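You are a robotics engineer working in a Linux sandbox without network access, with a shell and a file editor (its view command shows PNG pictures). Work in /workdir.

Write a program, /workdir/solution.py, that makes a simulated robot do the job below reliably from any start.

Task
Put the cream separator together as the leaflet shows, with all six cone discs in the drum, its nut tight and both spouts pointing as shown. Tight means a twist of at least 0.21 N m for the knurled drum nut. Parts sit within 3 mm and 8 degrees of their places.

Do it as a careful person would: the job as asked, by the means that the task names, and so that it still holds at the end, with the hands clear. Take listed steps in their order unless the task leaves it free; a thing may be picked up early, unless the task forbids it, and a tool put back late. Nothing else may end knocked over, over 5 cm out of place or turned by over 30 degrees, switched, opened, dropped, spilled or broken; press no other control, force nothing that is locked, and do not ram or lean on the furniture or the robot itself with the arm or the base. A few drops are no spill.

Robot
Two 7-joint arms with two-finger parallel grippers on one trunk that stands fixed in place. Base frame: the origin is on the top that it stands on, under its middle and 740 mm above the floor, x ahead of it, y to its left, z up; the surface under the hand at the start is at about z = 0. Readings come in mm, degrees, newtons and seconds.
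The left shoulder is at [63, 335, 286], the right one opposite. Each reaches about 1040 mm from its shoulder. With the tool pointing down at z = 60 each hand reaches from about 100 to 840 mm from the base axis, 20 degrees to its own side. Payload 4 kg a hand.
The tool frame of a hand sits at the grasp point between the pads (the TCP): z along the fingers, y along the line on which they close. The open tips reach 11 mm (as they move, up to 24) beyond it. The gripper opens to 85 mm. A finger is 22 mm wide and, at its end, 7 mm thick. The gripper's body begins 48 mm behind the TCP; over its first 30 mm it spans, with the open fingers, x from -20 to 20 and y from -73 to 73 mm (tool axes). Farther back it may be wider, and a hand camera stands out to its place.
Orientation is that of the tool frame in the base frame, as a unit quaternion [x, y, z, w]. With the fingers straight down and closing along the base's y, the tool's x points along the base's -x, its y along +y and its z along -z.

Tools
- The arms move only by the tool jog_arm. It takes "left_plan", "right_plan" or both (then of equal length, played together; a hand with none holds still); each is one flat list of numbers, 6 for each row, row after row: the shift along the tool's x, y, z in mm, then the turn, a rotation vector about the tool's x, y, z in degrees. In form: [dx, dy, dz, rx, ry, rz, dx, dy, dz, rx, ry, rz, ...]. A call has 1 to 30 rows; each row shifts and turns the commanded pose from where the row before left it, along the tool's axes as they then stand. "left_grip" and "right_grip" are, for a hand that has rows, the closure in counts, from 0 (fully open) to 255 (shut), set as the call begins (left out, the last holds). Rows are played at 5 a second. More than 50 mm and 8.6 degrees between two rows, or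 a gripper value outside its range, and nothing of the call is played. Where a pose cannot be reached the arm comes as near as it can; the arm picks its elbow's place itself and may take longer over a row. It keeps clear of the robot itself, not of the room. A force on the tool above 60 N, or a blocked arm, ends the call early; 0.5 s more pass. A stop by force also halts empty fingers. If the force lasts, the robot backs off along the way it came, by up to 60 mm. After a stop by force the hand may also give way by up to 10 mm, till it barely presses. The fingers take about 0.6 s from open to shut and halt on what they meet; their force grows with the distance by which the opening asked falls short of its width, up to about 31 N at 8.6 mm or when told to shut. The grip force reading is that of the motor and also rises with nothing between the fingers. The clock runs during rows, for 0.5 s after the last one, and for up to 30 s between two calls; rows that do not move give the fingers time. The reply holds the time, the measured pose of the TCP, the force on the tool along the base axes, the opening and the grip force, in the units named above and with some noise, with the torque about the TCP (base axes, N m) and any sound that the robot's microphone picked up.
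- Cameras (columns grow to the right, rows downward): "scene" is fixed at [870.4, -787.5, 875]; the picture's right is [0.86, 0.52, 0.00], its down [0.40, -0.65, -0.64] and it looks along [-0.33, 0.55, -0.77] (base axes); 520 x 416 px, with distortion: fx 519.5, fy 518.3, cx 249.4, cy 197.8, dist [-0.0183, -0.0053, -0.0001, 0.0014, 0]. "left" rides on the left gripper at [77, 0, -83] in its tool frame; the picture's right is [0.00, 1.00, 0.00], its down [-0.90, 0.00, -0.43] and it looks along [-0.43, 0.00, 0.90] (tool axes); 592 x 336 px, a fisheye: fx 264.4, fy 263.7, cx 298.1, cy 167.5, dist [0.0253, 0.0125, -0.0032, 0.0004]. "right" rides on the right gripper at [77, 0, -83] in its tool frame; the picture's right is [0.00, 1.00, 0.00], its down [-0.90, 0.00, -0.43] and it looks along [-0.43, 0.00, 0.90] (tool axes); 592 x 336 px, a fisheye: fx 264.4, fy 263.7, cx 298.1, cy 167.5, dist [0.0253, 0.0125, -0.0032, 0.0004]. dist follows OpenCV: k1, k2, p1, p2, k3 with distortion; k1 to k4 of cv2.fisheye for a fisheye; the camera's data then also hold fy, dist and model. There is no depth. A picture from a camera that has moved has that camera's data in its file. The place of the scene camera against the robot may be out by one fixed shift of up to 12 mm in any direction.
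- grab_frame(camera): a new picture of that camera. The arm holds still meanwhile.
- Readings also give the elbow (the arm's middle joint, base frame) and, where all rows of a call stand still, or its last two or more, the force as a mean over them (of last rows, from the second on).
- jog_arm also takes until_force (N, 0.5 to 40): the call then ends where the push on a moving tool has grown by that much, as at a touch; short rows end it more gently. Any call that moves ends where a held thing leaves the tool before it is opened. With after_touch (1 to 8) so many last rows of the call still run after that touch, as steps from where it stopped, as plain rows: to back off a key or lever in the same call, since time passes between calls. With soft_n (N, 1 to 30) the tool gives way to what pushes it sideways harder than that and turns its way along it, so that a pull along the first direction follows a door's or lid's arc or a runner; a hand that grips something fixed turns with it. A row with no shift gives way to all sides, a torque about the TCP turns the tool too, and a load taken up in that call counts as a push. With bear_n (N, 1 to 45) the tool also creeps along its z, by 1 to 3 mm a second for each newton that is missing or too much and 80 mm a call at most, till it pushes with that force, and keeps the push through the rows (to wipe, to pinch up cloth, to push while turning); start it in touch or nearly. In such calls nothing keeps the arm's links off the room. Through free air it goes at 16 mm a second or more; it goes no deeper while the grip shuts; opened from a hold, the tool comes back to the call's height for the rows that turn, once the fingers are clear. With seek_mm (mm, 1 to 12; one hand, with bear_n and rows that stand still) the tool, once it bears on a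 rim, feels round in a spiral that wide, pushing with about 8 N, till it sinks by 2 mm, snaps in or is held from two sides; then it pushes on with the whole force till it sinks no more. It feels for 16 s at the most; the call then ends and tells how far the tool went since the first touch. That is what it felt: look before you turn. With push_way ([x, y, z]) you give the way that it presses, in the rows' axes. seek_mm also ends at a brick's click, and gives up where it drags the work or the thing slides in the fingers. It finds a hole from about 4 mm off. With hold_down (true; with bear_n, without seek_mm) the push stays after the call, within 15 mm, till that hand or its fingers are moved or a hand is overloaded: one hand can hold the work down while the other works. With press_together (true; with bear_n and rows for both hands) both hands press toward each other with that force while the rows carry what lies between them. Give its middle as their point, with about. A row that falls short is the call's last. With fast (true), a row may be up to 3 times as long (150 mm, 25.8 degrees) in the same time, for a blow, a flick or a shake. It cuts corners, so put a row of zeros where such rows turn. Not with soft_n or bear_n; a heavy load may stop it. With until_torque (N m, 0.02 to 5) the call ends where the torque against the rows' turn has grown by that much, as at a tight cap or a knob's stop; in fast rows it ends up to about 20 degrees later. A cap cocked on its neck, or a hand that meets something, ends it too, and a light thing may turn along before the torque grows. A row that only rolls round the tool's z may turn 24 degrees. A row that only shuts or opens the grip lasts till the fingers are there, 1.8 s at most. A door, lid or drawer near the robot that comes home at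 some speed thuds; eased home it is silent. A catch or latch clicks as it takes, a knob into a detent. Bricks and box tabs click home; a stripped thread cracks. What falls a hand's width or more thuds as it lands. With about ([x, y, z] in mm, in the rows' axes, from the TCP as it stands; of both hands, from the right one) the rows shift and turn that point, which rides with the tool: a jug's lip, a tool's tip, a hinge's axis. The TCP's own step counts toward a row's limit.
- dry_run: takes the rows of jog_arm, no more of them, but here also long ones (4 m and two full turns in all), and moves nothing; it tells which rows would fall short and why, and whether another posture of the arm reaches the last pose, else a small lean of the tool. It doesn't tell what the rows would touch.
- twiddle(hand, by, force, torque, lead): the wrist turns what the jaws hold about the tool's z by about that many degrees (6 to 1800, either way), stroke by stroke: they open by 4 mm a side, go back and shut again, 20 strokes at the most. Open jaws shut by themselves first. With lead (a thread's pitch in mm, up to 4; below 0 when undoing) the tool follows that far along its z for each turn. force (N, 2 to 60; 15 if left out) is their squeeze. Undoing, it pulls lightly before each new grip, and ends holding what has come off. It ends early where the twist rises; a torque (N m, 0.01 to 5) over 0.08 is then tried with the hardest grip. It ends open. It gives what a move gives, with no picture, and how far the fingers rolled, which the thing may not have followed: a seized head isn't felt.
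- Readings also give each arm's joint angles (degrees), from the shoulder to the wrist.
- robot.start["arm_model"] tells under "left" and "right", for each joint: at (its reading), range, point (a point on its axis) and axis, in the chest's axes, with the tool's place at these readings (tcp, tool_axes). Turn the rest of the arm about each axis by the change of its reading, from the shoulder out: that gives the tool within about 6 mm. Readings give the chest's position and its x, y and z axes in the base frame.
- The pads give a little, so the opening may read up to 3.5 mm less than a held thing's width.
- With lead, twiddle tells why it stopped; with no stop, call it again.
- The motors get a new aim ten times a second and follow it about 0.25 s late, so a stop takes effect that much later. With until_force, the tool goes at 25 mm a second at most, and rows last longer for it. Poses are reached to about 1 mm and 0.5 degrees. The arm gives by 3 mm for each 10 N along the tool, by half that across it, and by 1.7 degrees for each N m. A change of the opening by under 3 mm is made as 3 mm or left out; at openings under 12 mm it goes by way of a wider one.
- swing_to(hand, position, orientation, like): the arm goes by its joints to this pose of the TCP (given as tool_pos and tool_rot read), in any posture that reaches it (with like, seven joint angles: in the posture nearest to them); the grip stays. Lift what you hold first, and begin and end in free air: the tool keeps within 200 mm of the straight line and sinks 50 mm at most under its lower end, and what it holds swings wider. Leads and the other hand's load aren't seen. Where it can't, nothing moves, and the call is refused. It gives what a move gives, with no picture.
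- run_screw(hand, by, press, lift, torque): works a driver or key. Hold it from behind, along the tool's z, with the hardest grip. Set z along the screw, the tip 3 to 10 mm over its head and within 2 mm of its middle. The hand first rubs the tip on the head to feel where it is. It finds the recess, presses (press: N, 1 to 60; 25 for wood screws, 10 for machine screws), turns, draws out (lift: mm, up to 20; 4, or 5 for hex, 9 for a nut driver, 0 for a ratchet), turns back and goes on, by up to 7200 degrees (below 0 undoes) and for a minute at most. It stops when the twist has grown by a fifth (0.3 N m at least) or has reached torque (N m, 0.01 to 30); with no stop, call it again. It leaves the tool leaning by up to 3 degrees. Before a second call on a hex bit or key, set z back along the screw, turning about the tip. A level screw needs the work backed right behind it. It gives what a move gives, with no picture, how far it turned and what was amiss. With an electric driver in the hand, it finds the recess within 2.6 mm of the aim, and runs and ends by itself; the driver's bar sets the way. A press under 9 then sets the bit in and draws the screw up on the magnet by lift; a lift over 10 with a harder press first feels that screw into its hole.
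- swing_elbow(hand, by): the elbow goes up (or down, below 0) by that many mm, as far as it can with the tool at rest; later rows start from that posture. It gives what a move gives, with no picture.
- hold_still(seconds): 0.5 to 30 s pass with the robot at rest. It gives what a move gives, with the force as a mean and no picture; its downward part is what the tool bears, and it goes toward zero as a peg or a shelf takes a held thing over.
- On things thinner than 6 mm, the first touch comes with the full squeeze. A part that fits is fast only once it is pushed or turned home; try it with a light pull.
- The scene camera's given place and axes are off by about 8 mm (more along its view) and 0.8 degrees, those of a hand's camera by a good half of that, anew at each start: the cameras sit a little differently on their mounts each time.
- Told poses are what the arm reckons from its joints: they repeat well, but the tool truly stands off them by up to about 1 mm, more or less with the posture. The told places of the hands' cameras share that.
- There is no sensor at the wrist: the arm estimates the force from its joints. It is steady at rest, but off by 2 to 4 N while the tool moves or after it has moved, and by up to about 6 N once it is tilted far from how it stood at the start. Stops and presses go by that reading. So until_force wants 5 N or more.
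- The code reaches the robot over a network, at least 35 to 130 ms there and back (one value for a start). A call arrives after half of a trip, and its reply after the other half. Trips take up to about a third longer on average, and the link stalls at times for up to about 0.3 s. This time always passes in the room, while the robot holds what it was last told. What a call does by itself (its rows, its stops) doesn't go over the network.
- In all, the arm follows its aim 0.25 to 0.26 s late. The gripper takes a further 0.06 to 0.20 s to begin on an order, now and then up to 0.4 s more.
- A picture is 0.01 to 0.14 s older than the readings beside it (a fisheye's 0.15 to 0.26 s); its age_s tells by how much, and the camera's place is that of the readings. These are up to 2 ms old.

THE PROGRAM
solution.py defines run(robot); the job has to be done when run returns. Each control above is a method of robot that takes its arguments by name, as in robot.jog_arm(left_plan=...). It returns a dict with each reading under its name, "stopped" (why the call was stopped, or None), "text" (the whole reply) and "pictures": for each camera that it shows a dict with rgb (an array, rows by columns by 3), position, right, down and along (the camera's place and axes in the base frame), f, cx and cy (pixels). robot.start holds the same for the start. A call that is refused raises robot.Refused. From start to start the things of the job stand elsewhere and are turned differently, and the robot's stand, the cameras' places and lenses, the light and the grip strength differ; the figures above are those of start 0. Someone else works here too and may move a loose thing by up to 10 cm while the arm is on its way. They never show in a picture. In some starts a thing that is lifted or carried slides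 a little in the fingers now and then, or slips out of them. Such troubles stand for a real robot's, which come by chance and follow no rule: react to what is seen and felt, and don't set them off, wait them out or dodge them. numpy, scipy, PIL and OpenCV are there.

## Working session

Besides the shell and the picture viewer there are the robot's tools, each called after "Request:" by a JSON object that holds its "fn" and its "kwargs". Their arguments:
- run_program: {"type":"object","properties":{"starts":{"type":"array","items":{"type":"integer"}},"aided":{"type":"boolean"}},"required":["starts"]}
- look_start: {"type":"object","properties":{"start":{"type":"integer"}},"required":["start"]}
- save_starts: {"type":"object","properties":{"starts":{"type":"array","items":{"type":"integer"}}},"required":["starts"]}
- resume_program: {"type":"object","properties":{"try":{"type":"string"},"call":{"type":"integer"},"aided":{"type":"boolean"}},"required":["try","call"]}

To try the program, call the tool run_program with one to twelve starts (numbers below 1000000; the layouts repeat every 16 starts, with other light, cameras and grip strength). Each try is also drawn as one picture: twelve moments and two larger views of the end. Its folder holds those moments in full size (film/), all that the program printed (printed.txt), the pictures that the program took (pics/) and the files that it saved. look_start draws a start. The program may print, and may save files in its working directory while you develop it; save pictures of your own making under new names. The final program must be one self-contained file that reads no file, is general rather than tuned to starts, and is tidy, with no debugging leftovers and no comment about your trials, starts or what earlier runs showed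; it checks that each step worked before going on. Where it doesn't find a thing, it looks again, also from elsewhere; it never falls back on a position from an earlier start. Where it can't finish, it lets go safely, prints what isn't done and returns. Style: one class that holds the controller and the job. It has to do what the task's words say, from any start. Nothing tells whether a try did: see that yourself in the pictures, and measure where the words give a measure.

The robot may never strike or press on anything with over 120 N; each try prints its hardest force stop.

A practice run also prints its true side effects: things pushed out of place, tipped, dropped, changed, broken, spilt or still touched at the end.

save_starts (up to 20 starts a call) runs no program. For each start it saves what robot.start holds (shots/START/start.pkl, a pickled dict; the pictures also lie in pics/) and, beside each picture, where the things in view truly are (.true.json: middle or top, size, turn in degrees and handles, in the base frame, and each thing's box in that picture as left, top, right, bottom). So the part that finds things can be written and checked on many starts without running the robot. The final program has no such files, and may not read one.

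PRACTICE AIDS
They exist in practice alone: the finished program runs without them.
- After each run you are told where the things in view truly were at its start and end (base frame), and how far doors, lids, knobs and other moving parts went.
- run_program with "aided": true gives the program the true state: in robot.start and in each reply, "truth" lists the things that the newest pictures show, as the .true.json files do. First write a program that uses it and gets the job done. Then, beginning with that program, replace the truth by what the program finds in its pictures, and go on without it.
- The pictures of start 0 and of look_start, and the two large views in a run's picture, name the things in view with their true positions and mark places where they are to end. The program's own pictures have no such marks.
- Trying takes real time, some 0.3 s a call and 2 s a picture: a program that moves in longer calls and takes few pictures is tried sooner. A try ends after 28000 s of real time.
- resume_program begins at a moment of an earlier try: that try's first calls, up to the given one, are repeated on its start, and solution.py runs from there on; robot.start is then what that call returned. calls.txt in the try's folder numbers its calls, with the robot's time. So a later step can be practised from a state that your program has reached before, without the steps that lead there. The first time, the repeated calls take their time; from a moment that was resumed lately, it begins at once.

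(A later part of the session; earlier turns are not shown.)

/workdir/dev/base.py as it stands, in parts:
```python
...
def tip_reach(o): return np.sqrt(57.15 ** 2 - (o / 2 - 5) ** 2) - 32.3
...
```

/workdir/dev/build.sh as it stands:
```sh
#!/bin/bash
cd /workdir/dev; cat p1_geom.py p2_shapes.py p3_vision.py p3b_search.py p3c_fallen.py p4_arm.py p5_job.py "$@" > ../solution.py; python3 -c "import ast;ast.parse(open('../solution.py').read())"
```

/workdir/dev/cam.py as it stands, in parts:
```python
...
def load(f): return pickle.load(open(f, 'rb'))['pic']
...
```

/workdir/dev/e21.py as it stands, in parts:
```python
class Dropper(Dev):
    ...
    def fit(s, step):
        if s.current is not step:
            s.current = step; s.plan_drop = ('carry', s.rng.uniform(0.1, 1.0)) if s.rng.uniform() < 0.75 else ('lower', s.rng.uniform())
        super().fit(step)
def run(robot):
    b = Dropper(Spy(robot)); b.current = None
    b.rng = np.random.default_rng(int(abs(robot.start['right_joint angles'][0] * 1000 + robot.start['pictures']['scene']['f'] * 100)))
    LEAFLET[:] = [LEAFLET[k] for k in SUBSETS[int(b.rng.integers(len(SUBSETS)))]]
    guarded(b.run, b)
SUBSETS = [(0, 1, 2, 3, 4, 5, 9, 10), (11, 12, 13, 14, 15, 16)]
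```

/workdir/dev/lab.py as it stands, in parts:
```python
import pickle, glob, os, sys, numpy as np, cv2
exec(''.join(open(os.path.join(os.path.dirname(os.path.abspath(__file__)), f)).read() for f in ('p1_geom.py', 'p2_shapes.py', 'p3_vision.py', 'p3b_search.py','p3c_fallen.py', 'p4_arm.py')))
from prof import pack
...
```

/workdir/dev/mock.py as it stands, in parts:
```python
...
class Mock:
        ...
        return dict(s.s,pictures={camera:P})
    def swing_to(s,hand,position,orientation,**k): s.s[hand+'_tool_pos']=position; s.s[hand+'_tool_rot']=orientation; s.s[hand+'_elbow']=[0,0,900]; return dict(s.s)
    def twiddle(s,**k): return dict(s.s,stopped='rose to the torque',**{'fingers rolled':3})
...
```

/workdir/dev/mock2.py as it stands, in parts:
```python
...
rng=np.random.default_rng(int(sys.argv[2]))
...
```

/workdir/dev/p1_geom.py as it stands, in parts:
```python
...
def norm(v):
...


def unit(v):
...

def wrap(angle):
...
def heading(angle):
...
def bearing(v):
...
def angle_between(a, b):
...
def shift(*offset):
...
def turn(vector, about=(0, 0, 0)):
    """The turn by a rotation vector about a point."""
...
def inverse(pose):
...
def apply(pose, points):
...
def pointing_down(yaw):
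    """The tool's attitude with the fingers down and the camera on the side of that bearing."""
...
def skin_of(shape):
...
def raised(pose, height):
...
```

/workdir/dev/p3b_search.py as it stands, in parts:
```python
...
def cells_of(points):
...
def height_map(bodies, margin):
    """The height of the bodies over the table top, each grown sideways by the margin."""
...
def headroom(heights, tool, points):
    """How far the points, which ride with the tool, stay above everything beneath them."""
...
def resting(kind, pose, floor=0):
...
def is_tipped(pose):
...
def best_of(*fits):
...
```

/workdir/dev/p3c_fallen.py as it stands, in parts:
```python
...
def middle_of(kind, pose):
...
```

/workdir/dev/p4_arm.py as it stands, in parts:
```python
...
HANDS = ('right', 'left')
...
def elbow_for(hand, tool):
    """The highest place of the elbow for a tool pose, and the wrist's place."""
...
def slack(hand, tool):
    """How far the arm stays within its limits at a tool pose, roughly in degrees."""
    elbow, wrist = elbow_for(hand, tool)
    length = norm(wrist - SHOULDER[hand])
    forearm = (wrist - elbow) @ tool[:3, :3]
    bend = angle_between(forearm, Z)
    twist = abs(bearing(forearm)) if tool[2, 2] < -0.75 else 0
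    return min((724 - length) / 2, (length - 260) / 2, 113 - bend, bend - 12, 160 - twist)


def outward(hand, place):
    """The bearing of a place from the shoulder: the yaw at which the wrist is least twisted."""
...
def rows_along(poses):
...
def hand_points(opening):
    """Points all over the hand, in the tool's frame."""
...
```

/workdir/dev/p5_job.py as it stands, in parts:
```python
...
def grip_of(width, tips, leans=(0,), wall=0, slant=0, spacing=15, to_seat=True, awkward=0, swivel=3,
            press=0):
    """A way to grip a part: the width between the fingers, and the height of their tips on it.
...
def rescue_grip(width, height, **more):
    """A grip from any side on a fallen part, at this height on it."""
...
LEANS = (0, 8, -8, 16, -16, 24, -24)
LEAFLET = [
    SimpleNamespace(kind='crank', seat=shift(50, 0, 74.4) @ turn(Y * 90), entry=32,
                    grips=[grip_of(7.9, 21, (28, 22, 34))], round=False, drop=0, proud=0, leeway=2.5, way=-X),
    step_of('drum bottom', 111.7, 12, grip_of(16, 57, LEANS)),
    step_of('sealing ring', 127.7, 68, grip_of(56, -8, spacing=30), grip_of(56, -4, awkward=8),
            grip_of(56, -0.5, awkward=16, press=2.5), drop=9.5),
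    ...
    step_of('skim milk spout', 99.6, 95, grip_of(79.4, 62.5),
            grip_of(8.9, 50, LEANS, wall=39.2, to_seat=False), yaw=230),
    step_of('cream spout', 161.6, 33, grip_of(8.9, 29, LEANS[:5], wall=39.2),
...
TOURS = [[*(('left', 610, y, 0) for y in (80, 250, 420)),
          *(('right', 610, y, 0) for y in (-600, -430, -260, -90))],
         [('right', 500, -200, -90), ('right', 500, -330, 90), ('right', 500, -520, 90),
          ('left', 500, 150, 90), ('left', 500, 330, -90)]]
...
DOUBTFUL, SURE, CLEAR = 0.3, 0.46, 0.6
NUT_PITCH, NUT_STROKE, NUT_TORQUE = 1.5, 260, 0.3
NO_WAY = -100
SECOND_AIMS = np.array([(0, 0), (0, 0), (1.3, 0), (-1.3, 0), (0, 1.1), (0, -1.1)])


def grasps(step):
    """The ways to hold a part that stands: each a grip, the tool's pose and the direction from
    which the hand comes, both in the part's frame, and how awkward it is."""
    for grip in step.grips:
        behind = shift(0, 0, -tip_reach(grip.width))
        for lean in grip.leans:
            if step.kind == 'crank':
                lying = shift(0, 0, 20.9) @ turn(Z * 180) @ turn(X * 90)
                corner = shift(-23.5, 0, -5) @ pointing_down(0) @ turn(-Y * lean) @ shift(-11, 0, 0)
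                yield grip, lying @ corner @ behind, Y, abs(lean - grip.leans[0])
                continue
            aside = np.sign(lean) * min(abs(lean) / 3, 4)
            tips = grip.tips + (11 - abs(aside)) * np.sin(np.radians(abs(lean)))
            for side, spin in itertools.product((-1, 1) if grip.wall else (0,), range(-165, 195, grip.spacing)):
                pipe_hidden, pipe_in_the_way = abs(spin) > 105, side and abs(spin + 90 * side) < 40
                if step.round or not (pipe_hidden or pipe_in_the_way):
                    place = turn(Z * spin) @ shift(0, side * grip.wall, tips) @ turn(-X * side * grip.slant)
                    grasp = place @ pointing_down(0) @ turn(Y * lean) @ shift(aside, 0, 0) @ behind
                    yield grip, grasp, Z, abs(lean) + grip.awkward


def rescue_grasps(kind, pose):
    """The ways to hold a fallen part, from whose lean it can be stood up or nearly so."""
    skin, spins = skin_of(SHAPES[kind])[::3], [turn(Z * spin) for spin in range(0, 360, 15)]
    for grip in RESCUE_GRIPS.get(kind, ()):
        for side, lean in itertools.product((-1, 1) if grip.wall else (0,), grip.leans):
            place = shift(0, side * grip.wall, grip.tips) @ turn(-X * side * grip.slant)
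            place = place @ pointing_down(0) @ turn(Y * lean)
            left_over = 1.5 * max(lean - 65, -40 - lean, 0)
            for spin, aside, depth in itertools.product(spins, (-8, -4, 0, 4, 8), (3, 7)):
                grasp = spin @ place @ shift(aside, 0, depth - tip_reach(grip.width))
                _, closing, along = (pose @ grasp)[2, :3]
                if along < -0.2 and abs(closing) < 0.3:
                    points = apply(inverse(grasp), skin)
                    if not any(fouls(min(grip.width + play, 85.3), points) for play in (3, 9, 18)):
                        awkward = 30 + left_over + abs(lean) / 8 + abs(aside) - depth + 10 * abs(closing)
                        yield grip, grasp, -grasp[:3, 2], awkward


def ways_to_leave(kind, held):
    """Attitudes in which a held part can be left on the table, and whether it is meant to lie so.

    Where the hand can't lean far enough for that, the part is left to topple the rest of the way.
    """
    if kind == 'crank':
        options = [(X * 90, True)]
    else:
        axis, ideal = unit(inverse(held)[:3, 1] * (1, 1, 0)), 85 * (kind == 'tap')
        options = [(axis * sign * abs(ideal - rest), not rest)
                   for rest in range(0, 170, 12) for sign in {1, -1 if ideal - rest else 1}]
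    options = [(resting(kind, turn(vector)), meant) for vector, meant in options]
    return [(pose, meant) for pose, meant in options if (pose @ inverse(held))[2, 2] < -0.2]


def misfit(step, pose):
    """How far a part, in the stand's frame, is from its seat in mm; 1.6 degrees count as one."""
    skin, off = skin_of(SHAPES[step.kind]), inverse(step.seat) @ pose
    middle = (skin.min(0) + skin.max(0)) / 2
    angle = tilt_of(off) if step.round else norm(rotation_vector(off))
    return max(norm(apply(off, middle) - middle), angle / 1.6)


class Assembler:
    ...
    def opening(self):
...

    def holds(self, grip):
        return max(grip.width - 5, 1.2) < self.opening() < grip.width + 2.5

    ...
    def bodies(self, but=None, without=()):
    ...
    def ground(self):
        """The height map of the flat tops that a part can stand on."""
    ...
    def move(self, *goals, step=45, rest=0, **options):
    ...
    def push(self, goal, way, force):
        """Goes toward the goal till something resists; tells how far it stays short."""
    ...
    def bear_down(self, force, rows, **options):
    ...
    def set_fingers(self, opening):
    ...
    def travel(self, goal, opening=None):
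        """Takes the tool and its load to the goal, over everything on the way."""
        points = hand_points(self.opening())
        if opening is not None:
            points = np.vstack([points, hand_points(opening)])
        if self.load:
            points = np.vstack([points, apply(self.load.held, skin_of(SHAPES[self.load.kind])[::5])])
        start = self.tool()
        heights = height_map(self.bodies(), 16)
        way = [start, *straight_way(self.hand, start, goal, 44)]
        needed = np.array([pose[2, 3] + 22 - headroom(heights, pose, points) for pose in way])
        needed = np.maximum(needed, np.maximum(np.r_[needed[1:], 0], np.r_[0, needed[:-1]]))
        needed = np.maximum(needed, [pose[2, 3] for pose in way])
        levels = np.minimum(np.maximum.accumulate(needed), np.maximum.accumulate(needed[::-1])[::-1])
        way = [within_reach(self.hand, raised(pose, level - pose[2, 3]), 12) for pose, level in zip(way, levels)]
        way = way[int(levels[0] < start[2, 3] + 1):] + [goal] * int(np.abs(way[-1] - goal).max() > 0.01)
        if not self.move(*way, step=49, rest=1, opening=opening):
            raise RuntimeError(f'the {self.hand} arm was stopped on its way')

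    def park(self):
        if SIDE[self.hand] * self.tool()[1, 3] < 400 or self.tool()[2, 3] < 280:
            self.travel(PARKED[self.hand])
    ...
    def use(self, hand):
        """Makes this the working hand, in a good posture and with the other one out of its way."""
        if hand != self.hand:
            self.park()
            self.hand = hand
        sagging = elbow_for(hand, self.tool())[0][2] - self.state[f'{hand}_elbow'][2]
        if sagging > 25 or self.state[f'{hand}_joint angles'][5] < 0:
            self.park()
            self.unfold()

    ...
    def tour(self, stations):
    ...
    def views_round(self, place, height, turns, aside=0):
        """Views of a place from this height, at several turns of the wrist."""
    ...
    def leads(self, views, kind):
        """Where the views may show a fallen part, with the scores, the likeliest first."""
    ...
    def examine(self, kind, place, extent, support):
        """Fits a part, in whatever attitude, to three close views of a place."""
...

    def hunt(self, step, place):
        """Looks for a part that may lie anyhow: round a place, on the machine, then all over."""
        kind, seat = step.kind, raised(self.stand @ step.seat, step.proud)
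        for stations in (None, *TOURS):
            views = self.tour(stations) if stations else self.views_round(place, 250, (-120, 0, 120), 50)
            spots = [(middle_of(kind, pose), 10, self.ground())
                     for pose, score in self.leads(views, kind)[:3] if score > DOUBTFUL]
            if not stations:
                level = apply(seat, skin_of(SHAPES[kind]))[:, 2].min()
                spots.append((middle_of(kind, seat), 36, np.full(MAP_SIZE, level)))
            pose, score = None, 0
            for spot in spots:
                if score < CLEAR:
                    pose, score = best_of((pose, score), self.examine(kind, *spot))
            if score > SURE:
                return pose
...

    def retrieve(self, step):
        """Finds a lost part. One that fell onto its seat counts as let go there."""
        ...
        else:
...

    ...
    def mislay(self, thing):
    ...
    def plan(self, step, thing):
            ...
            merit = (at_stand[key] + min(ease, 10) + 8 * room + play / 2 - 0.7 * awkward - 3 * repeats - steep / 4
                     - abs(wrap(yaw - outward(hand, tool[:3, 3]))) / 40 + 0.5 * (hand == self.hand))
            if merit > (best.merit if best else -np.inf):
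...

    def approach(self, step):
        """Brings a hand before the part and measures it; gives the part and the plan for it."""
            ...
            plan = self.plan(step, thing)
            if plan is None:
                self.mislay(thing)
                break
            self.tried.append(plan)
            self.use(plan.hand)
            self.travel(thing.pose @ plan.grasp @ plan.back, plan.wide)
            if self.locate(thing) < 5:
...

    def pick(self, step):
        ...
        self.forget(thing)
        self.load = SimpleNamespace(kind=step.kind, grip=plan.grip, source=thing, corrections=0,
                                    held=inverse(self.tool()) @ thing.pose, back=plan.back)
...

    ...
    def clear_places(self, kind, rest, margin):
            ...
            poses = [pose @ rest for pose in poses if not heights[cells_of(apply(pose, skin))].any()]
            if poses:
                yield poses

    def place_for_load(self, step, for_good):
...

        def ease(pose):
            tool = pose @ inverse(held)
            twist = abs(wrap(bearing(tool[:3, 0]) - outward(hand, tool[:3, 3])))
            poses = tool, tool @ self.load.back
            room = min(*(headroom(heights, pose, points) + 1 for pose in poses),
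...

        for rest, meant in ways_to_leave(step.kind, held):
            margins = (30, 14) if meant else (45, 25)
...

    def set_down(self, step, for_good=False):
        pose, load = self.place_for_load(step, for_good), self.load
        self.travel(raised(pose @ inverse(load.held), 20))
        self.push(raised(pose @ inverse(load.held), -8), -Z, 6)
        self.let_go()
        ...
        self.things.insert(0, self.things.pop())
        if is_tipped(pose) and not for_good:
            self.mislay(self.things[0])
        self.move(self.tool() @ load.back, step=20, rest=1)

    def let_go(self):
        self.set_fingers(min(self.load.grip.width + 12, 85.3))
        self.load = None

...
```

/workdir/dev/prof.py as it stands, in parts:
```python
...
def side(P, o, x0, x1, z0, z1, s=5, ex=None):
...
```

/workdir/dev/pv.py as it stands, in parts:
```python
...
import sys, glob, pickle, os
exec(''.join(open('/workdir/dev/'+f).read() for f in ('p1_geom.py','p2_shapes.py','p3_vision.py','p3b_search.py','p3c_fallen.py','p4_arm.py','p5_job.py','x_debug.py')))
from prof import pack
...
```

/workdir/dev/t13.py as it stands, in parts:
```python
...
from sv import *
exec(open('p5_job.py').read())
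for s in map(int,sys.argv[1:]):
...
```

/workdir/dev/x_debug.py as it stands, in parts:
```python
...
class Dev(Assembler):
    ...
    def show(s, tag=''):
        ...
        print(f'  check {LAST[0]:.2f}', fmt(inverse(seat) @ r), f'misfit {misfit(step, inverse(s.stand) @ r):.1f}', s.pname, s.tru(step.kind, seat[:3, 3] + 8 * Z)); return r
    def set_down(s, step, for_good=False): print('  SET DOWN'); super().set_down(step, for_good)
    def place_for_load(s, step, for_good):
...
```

```bash
cd /workdir/dev; python3 - <<'E'
import re
def sub(f, a, b):
    s = open(f).read(); assert s.count(a) == 1, (f, a, s.count(a)); open(f, 'w').write(s.replace(a, b))
P = 'p5_job.py'
sub('p4_arm.py', "    return min((724 - length) / 2, (length - 260) / 2, 113 - bend, bend - 12, 160 - twist)\n",
"""    return min((724 - length) / 2, (length - 260) / 2, 113 - bend, bend - 12, 160 - twist,
               (max(wrist[0], abs(wrist[1]) - 100) - 170) / 2)


def strain(hand, tool):
    \"\"\"How far a hand that leans steeply is turned out of its arm's plane; that lowers the elbow.\"\"\"
    twist = wrap(bearing(tool[:3, 0]) - outward(hand, elbow_for(hand, tool)[1]))
    return abs(twist) * max(angle_between(tool[:3, 2], -Z) - 30, 0) / 30
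""")
sub(P, "grip_of(8.9, 50, LEANS, wall=39.2, to_seat=False)", "grip_of(8.9, 54, LEANS, wall=39.2, to_seat=False)")
sub(P, "self.opening() < grip.width + 2.5", "self.opening() < grip.width + (4.5 if grip.wall else 2.5)")
# crank
sub(P, '''def grasps(step):
''', '''def crank_grasp(lean):
    """The tool's pose in the crank's frame for a pinch of its arm, close to the hub."""
    lying = shift(0, 0, 20.9) @ turn(Z * 180) @ turn(X * 90)
    corner = shift(-23.5, 0, -5) @ pointing_down(0) @ turn(-Y * lean)
    return lying @ corner @ shift(-11, 0, -tip_reach(7.9))


def grasps(step):
''')
sub(P, '''                lying = shift(0, 0, 20.9) @ turn(Z * 180) @ turn(X * 90)
                corner = shift(-23.5, 0, -5) @ pointing_down(0) @ turn(-Y * lean) @ shift(-11, 0, 0)
                yield grip, lying @ corner @ behind, Y, abs(lean - grip.leans[0])
''', '''                yield grip, crank_grasp(lean), Y, abs(lean - grip.leans[0])
''')
sub(P, '''    skin, spins = skin_of(SHAPES[kind])[::3], [turn(Z * spin) for spin in range(0, 360, 15)]
''', '''    if kind == 'crank':
        mirror, grip = np.diag([1, -1, 1, 1]), rescue_grip(7.9, 21)
        for lean in (36, 28):
            grasp = mirror @ crank_grasp(lean) @ mirror
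            yield grip, grasp, -grasp[:3, 2], 66 - lean
    skin, spins = skin_of(SHAPES[kind])[::3], [turn(Z * spin) for spin in range(0, 360, 15)]
''')
s = open(P).read()
a, b = s.index('def ways_to_leave'), s.index('def misfit')
s = s[:a] + '''def ways_to_leave(load):
    """Attitudes in which a held part can be left on the table, and whether it is meant to lie so.

    Where the hand can't lean far enough for that, the part is left to topple the rest of the way.
    One that would topple onto a finger inside it is laid on its side.
    """
    axis, ideal = inverse(load.held)[:3, 1], 85 * (load.kind == 'tap')
    axis, base = (Z, turn(X * 90)) if load.kind == 'crank' else (unit(axis * (1, 1, 0)), np.eye(4))
    hooked = load.grip.wall and load.held[2, 2] > 0
    for rest in (84, 96, 108) if hooked else range(0, 170, 12):
        for angle in {ideal - rest, rest - ideal}:
            pose = resting(load.kind, base @ turn(axis * angle))
            if (pose @ inverse(load.held))[2, 2] < -0.2:
                yield pose, not rest


''' + s[b:]
a, b = s.index('    def hunt(self'), s.index('    def retrieve(self')
s = s[:a] + '''    def likely_spots(self, step, place):
        """Where a lost part may be: on the machine, round the place of its loss, then all over."""
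        seat = raised(self.stand @ step.seat, step.proud)
        level = apply(seat, skin_of(SHAPES[step.kind]))[:, 2].min()
        on_machine = middle_of(step.kind, seat), 36, np.full(MAP_SIZE, level)
        over_machine = norm((place - seat[:3, 3])[:2]) < 60
        if over_machine:
            yield on_machine
        for stations in (None, *TOURS):
            views = self.tour(stations) if stations else self.views_round(place, 250, (-120, 0, 120), 50)
            for pose, score in self.leads(views, step.kind)[:3]:
                if score > DOUBTFUL:
                    yield middle_of(step.kind, pose), 10, self.ground()
            if not (stations or over_machine):
                yield on_machine

    def hunt(self, step, place):
        """Looks for a part that may lie anyhow, till it shows clearly or there is nowhere left."""
        pose, score = None, 0
        for spot in self.likely_spots(step, place):
            pose, score = best_of((pose, score), self.examine(step.kind, *spot))
            if score > CLEAR:
                break
        if score < SURE:
            raise LookupError(f'the {step.kind} is nowhere to be seen')
        return pose

''' + s[b:]
open(P, 'w').write(s)
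sub(P, '''            raise RuntimeError(f'the {self.hand} arm was stopped on its way')
''', '''            raise RuntimeError(f'the {self.hand} arm was stopped on its way')
        if self.sag() > 35:
            self.state = self.robot.swing_elbow(hand=self.hand, by=self.sag())
''')
sub(P, '''        sagging = elbow_for(hand, self.tool())[0][2] - self.state[f'{hand}_elbow'][2]
        if sagging > 25 or self.state''', '''        if self.sag() > 35 or self.state''')
sub(P, '''    def holds(self, grip):''', '''    def sag(self):
        """How far the elbow is below its highest place."""
        return elbow_for(self.hand, self.tool())[0][2] - self.state[f'{self.hand}_elbow'][2]

    def holds(self, grip):''')
sub(P, '''                     - abs(wrap(yaw - outward(hand, tool[:3, 3]))) / 40 + 0.5 * (hand == self.hand))''',
'''                     - abs(wrap(yaw - outward(hand, tool[:3, 3]))) / 40 - strain(hand, tool) / 8
                     + 0.5 * (hand == self.hand))''')
sub(P, '''            if plan is None:
                self.mislay(thing)
                break
''', '''            if plan is None:
                if thing.fallen:
                    self.drag(thing)
                self.mislay(thing)
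                break
''')
sub(P, '''    def approach(self, step):''', '''    def ways_to_drag(self, thing):
        """Fingertips' poses on a part and ways from there, each with how crowded it is at the end."""
        shape, middle, points = SHAPES[thing.kind], middle_of(thing.kind, thing.pose), hand_points(0)
        skin, top = apply(thing.pose, skin_of(shape)[::3]), height_map([(shape, thing.pose)], 4)
        bare, near, far = (height_map(self.bodies(thing), margin) for margin in (0, 4, 40))
        lowest = min(headroom(bare, np.eye(4), skin), 0) - 3
        for hand, direction, lean in itertools.product(HANDS, range(0, 360, 20), (0, 15, 30)):
            way = heading(direction)
            tool = shift(middle) @ turn(np.cross(Z, way) * lean) @ pointing_down(outward(hand, middle))
            tool = raised(tool, -headroom(top, tool, points))
            if all(slack(hand, step @ tool) > 0 and headroom(near, step @ tool, points) > -2
                   and headroom(bare, step, skin) > lowest
                   for step in (shift(way * length) for length in range(0, DRAG + 1, 10))):
                outlying = norm((middle + DRAG * way - (500, -100, 0)) * (1, 0.3, 0)) / 8
                yield far[cells_of(skin + DRAG * way)].mean() + outlying + lean / 5, hand, tool, way

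    def drag(self, thing):
        """Draws a part that no hand can take toward the open table."""
        heights = apply(thing.pose, skin_of(SHAPES[thing.kind]))[:, 2]
        ways = sorted(self.ways_to_drag(thing), key=lambda option: option[0])
        if ways and heights.min() < 40:
            _, hand, tool, way = ways[0]
            self.use(hand)
            self.travel(raised(tool, 12), 0)
            self.push(raised(tool, -6), -Z, 6)
            self.bear_down(4, rows_along([shift(way * length) @ self.tool() for length in range(0, DRAG + 1, 5)]))
            self.move(raised(self.tool(), heights.max() + 50 - self.tool()[2, 3]), step=25)

    def approach(self, step):''')
sub(P, "NO_WAY = -100\n", "NO_WAY = -100\nDRAG = 60\n")
sub(P, "source=thing, corrections=0,", "source=thing, corrections=0, places=[],")
sub(P, '''            if poses:
                yield poses
''', '''            if poses and all(norm(place[:2] - old) > 70 for old in self.load.places):
                yield poses
''')
sub(P, '''            twist = abs(wrap(bearing(tool[:3, 0]) - outward(hand, tool[:3, 3])))
''', '''            twist = abs(wrap(bearing(tool[:3, 0]) - outward(hand, tool[:3, 3]))) + 12 * strain(hand, tool)
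''')
sub(P, "ways_to_leave(step.kind, held)", "ways_to_leave(self.load)")
sub(P, '''        self.travel(raised(pose @ inverse(load.held), 20))
''', '''        load.places.append(pose[:2, 3])
        self.travel(raised(pose @ inverse(load.held), 20))
''')
sub(P, '''        if is_tipped(pose) and not for_good:
            self.mislay(self.things[0])
        self.move(self.tool() @ load.back, step=20, rest=1)
''', '''        self.move(self.tool() @ load.back, step=20, rest=1)
        if is_tipped(pose) and not for_good:
            self.mislay(self.things[0])
            self.move(raised(self.tool(), 70))
''')
sub('x_debug.py', "    def set_down(s, step", "    def drag(s, thing): print('  DRAG', len(list(s.ways_to_drag(thing)))); super().drag(thing); s.show('dragged')\n    def set_fingers(s, o):\n        super().set_fingers(o)\n        if o == 0 and s.tag != 'drum nut': print('  shut', s.opening())\n    def set_down(s, step")
E
sed -n 1,60p t24.py; cat mock2.py | head -60
```

```text
"""offline: plans for fallen parts at random places"""
import time
exec(open('/workdir/dev/pv.py').read().split("if __name__")[0])
from multiprocessing import Pool
CASES=[('drum bottom',108),('drum bottom',30),('sealing ring',0),('cone disc',0),('cone disc',126),('cone disc',180),('drum hood',126),('drum hood',90),('drum hood',180),('drum nut',90),
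 ('skim milk spout',90),('skim milk spout',180),('cream spout',90),('cream spout',180),('float chamber',90),('float chamber',180),('float',134),('milk tank',61),('milk tank',180),('tap',85),('crank',-90)]
def one(a):
    kind,tilt,seed=a; rng=np.random.default_rng(seed); s=[0,1,2,3,5,7,9,11,12,15][seed%10]
    b=Assembler(SimpleNamespace(start={})); b.stand,b.things=pickle.load(open(f'world{s}.pkl','rb'))
    for t in b.things: t.fallen=False
    for st in LEAFLET:
        th=b.known(st.kind); b.forget(th)
        if st.kind==kind: break
        b.fitted.append(st)
    H=height_map(b.bodies(without=BOARDS),2); G=b.ground(); skin=skin_of(SHAPES[kind])
    while 1:
        f=rng.uniform(0,1); p=th.pose[:3,3]*f+b.stand[:3,3]*(1-f)+rng.normal(0,35,3); p[2]=0
        pose=shift(p)@turn(Z*rng.uniform(0,360))@turn(X*tilt)@shift(-middle_of(kind,np.eye(4)))
        pose=raised(pose,-headroom(G,pose,skin))
        if headroom(H,pose,skin)>-0.1: break
    t0=time.time(); th=SimpleNamespace(kind=kind,pose=pose,fallen=True); b.things.append(th); p=b.plan(st,th)
    if not p: return f'NONE(d{np.linalg.norm((pose-b.stand)[:2,3]):.0f})'
    b.forget(th); b.hand=p.hand; b.load=SimpleNamespace(kind=kind,grip=p.grip,held=inverse(p.grasp),back=p.back)
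    r=f"w{angle_between((pose@p.grasp)[:3,2],-Z):.0f}/l{angle_between(p.grasp[:3,2],-Z):.0f}"
    if p.direct: return r+'>seat'+f' {time.time()-t0:.0f}s'
    try: q=b.place_for_load(st,False); r+=f'>{tilt_of(q):.0f}'
    except LookupError: r+='>NOROOM'
    return r+f' {time.time()-t0:.0f}s'
if __name__=='__main__':
    N=int(sys.argv[1]); C=[c for c in CASES if len(sys.argv)<3 or any(w in c[0] for w in sys.argv[2:])]
    with Pool(2) as P:
        for c in C: print(c[0][:11],c[1],' | '.join(P.map(one,[(*c,k) for k in range(N)],1)),flush=True)
"""mock with faked hunts: catches crashes in the recovery"""
src=open('/workdir/dev/mock.py').read().split("os.makedirs")[0]; exec(src)
rng=np.random.default_rng(int(sys.argv[2]))
def fake(views,kind,place,extent,supports,others):
    if extent==36: return G['shift'](0,0,0),0.1
    if extent==18:
        t=rng.choice([x for x in G['TILTS_AT_REST'].get(kind,(0,90,180)) if x>=0]); 
        LASTP[:]=[G['resting'](kind,G['shift'](rng.uniform(380,420),stand[1,3]+rng.uniform(20,60),0)@G['turn'](G['Z']*rng.uniform(0,360))@G['turn'](G['X']*(t if kind not in SEEN else 90*(kind=='crank')+85*(kind=='tap'))))]; SEEN.add(kind)
    return LASTP[0],0.7
LASTP=[]; SEEN=set(); G['_fit_anyhow']=fake
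cand=G['candidates']; G['candidates']=lambda l,sh,a,f,n=8: cand(l,sh) if n==8 else [np.eye(4)]
G['SUBSETS'][:]=[G['SUBSETS'][int(sys.argv[2])%2]]
os.makedirs('/tmp/mock',exist_ok=True); os.chdir('/tmp/mock'); G['run'](Mock('/workdir/runs/006_start4'))
```

```bash
cd /workdir/dev; export OMP_NUM_THREADS=1 OPENBLAS_NUM_THREADS=1; sed -i "s/back=p.back)/back=p.back,places=[])/; s/if not p: return f'NONE(d{np.linalg.norm((pose-b.stand)\[:2,3\]):.0f})'/if not p: return f'NONE(d{np.linalg.norm((pose-b.stand)[:2,3]):.0f} drag{len(list(b.ways_to_drag(th)))})'/; s/r+=f'>{tilt_of(q):.0f}'/r+=f'>{tilt_of(q):.0f}w{angle_between((q@p.grasp)[:3,2],-Z):.0f}'/; s/r=f\"w{angle_between((pose@p.grasp)\[:3,2\],-Z):.0f}/r=f\"s{strain(p.hand,pose@p.grasp):.0f}w{angle_between((pose@p.grasp)[:3,2],-Z):.0f}/" t24.py; ./build.sh x_debug.py e21.py; head -12 pv.py; time timeout 570 python3 t24.py 4
```

```text
"""pv.py run n1 n2 ...: saved pictures with the program's belief at that time (before the fit)"""
import sys, glob, pickle, os
exec(''.join(open('/workdir/dev/'+f).read() for f in ('p1_geom.py','p2_shapes.py','p3_vision.py','p3b_search.py','p3c_fallen.py','p4_arm.py','p5_job.py','x_debug.py')))
from prof import pack
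def pload(f, mounts=None):
    d=pickle.load(open(f,'rb')); b=Dev.__new__(Dev); vars(b).update(d['world']); h=d['hand']; b.state=d['read']; b.fitted=LEAFLET[:b.count]
    tool=told_pose(d['pic'])@inverse(MOUNT); tool[:3,3]=d['read'][h+'_tool_pos']
    v=make_view(d['pic'],tool@(mounts or b.mount)[h],tool,d['read'][h+'_opening']); v.rgb=d['pic']['rgb']; v.name=os.path.basename(f)[:-4]; v.hand=h; v.truth=d['truth']
    return v,b
def draw(v,bodies,crop=(148,20,448,320),s=2.1,cols=None):
    im=cv2.resize(v.rgb[crop[1]:crop[3],crop[0]:crop[2]],None,fx=s,fy=s,interpolation=cv2.INTER_CUBIC)
    for i,(sh,p) in enumerate(bodies):
drum bottom 108 s0w17/l100>24w76 2s | s38w48/l60>0w60 3s | s0w18/l120>48w72 2s | NONE(d100 drag19)
drum bottom 30 s0w30/l0>seat 3s | s0w30/l0>seat 5s | s0w30/l0>seat 5s | s1w32/l24>seat 5s
sealing rin 0 s0w0/l0>seat 0s | s0w0/l0>seat 0s | s0w0/l0>seat 0s | s0w0/l0>seat 0s
cone disc 0 s0w0/l0>seat 8s | s0w0/l0>seat 9s | s0w0/l0>seat 8s | s0w0/l0>seat 10s
cone disc 126 s30w39/l90>36w54 7s | s28w39/l90>48w42 10s | s0w6/l120>48w72 3s | s0w16/l110>48w62 5s
cone disc 180 s23w40/l140>72w68 8s | s27w40/l140>72w68 9s | s11w40/l140>72w68 9s | s52w50/l130>60w70 10s
drum hood 126 s95w56/l70>0w70 3s | s0w14/l120>48w72 4s | s0w12/l130>60w70 4s | s2w36/l90>12w78 3s
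drum hood 90 s0w10/l80>36w44 8s | s0w25/l70>0w70 5s | s0w0/l90>24w66 6s | s0w30/l60>0w60 3s
drum hood 180 s31w40/l140>72w68 10s | s63w50/l130>60w70 10s | s38w60/l120>48w72 10s | s52w50/l130>60w70 12s
drum nut 90 s9w33/l60>24w36 11s | s34w42/l50>24w26 12s | s0w30/l120>72w48 8s | s0w15/l90>60w30 13s
skim milk s 90 s34w50/l40>0w40 3s | s24w42/l130>84w46 3s | s4w42/l130>84w46 3s | s1w33/l120>84w36 3s
skim milk s 180 s47w50/l130>84w46 15s | s37w50/l130>84w46 18s | s41w50/l130>84w46 18s | s84w60/l120>84w36 15s
cream spout 90 s12w61/l30>0w30 2s | s6w42/l50>0w50 3s | s29w40/l50>0w50 2s | s1w33/l120>84w36 2s
cream spout 180 s37w50/l130>84w46 11s | s58w60/l120>84w36 11s | s59w60/l120>84w36 11s | s62w60/l120>84w36 10s
float chamb 90 s8w71/l20>0w20 3s | s0w30/l120>84w36 1s | s11w40/l50>0w50 3s | s0w30/l120>84w36 2s
float chamb 180 s62w60/l120>84w36 5s | s79w60/l120>84w36 5s | s37w50/l130>84w46 5s | s36w60/l120>84w36 6s
float 134 s27w36/l100>48w52 7s | s2w36/l100>36w64 5s | s0w4/l130>60w70 3s | s13w44/l90>24w66 6s
milk tank 61 s4w60/l6>seat 4s | s1w48/l17>seat 3s | s14w55/l6>seat 3s | s13w44/l17>seat 3s
milk tank 180 s58w60/l120>84w36 7s | s45w60/l120>84w36 7s | s43w60/l120>84w36 7s | s44w60/l120>84w36 7s
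tap 85 s12w47/l40>seat 5s | s26w45/l40>seat 4s | s27w47/l40>seat 3s | s0w29/l60>85w25 11s
crank -90 s12w36/l90>90w72 1s | s23w36/l90>90w72 1s | s0w28/l90>90w68 1s | s14w36/l90>90w72 0s
real	4m27.471s
user	8m0.659s
sys	0m0.640s
```

```bash
cd /workdir/dev; export OMP_NUM_THREADS=1 OPENBLAS_NUM_THREADS=1; python3 - <<'E'
s=open('e21.py').read()
s=s.replace("if s.rng.uniform() < 0.75 else","if s.rng.uniform() < 0.65 else")
s=s.replace("        super().fit(step)\n","""        super().fit(step)
    def assemble(s):
        try: super().assemble()
        except LookupError as e:
            if s.current.kind != 'crank' or s.load: raise
            print('Giving up: crank skipped', e); del LEAFLET[0]; s.lost = s.released = None; super().assemble()
""")
open('e21.py','w').write(s)
E
grep -n "def swing_to\|def twiddle" mock.py; sed -i 's/^    def swing_to(/    def swing_elbow(s, **k): return s.jog_arm(**{k["hand"] + "_plan": [0] * 6})\n    def swing_to(/' mock.py; ./build.sh x_debug.py e21.py; (timeout 280 python3 mock2.py 6 0 2>&1 | tail -3 | cut -c1-600; grep -c . /tmp/mock/log.txt; grep -A8 Traceback /tmp/mock/log.txt | head -20)
```

```text
27:    def swing_to(s,hand,position,orientation,**k): s.s[hand+'_tool_pos']=position; s.s[hand+'_tool_rot']=orientation; s.s[hand+'_elbow']=[0,0,900]; return dict(s.s)
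28:    def twiddle(s,**k): return dict(s.s,stopped='rose to the torque',**{'fingers rolled':3})
8 fitted; finished ; t 1274.7999999999993 ['part was dropped on purpose.', 'and can take the crank as it lies.', 'and can take the crank as it lies.', 'and can take the crank as it lies.', 'and can take the crank as it lies.', 'part was dropped on purpose.', 'and can take the drum bottom as it lies.', 'part was dropped on purpose.', 'part was dropped on purpose.', 'cone disc needs another grip.', 'and can take the cone disc as it lies.', 'part was dropped on purpose.', 'part was dropped on purpose.', 'and can take the cone disc as it lies.', 'and can take the cone disc as it lies.', 'part was 
509
```

```bash
cd /workdir/dev; grep "DRAG\|found\|NO PLAN" /tmp/mock/log.txt | cut -c1-120 | head -24
```

```text
  found [ 405.5 -151.7   10.7] z[ 14.6 -55.4] yaw 14.8 tilt 90 []
  NO PLAN
  DRAG 8
  found [ 380.7 -129.9   10.7] z[-29.9 -48.9] yaw -31.4 tilt 90 []
  NO PLAN
  DRAG 17
  found [ 404.3 -133.3   10.7] z[-15.5  55.2] yaw -164.3 tilt 90 []
  NO PLAN
  DRAG 46
  found [ 417.4 -129.8   10.7] z[  1.  -57.3] yaw 1.0 tilt 90 []
  NO PLAN
  DRAG 2
  found [ 414.3 -161.1   10.7] z[-56.8   7.3] yaw -97.3 tilt 90 []
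  found [ 414.5 -140.8   32.5] z[51.9 16.7] yaw 107.9 tilt 108 []
  NO PLAN
  DRAG 28
  found [ 396.9 -161.3    0. ] z[0. 0.] yaw 44.7 tilt 0 []
  found [ 405.9 -137.8    0. ] z[0. 0.] yaw 138.1 tilt 0 []
  found [ 419.9 -123.2   20.2] z[-26.3  11.3] yaw -113.2 tilt 150 []
  found [ 407.5 -146.9    0. ] z[0. 0.] yaw 48.6 tilt 0 []
  NO PLAN
  DRAG 0
  found [ 408.9 -141.4    0. ] z[0. 0.] yaw 111.7 tilt 0 []
  found [ 415.6 -125.1    0. ] z[0. 0.] yaw 128.8 tilt 0 []
```

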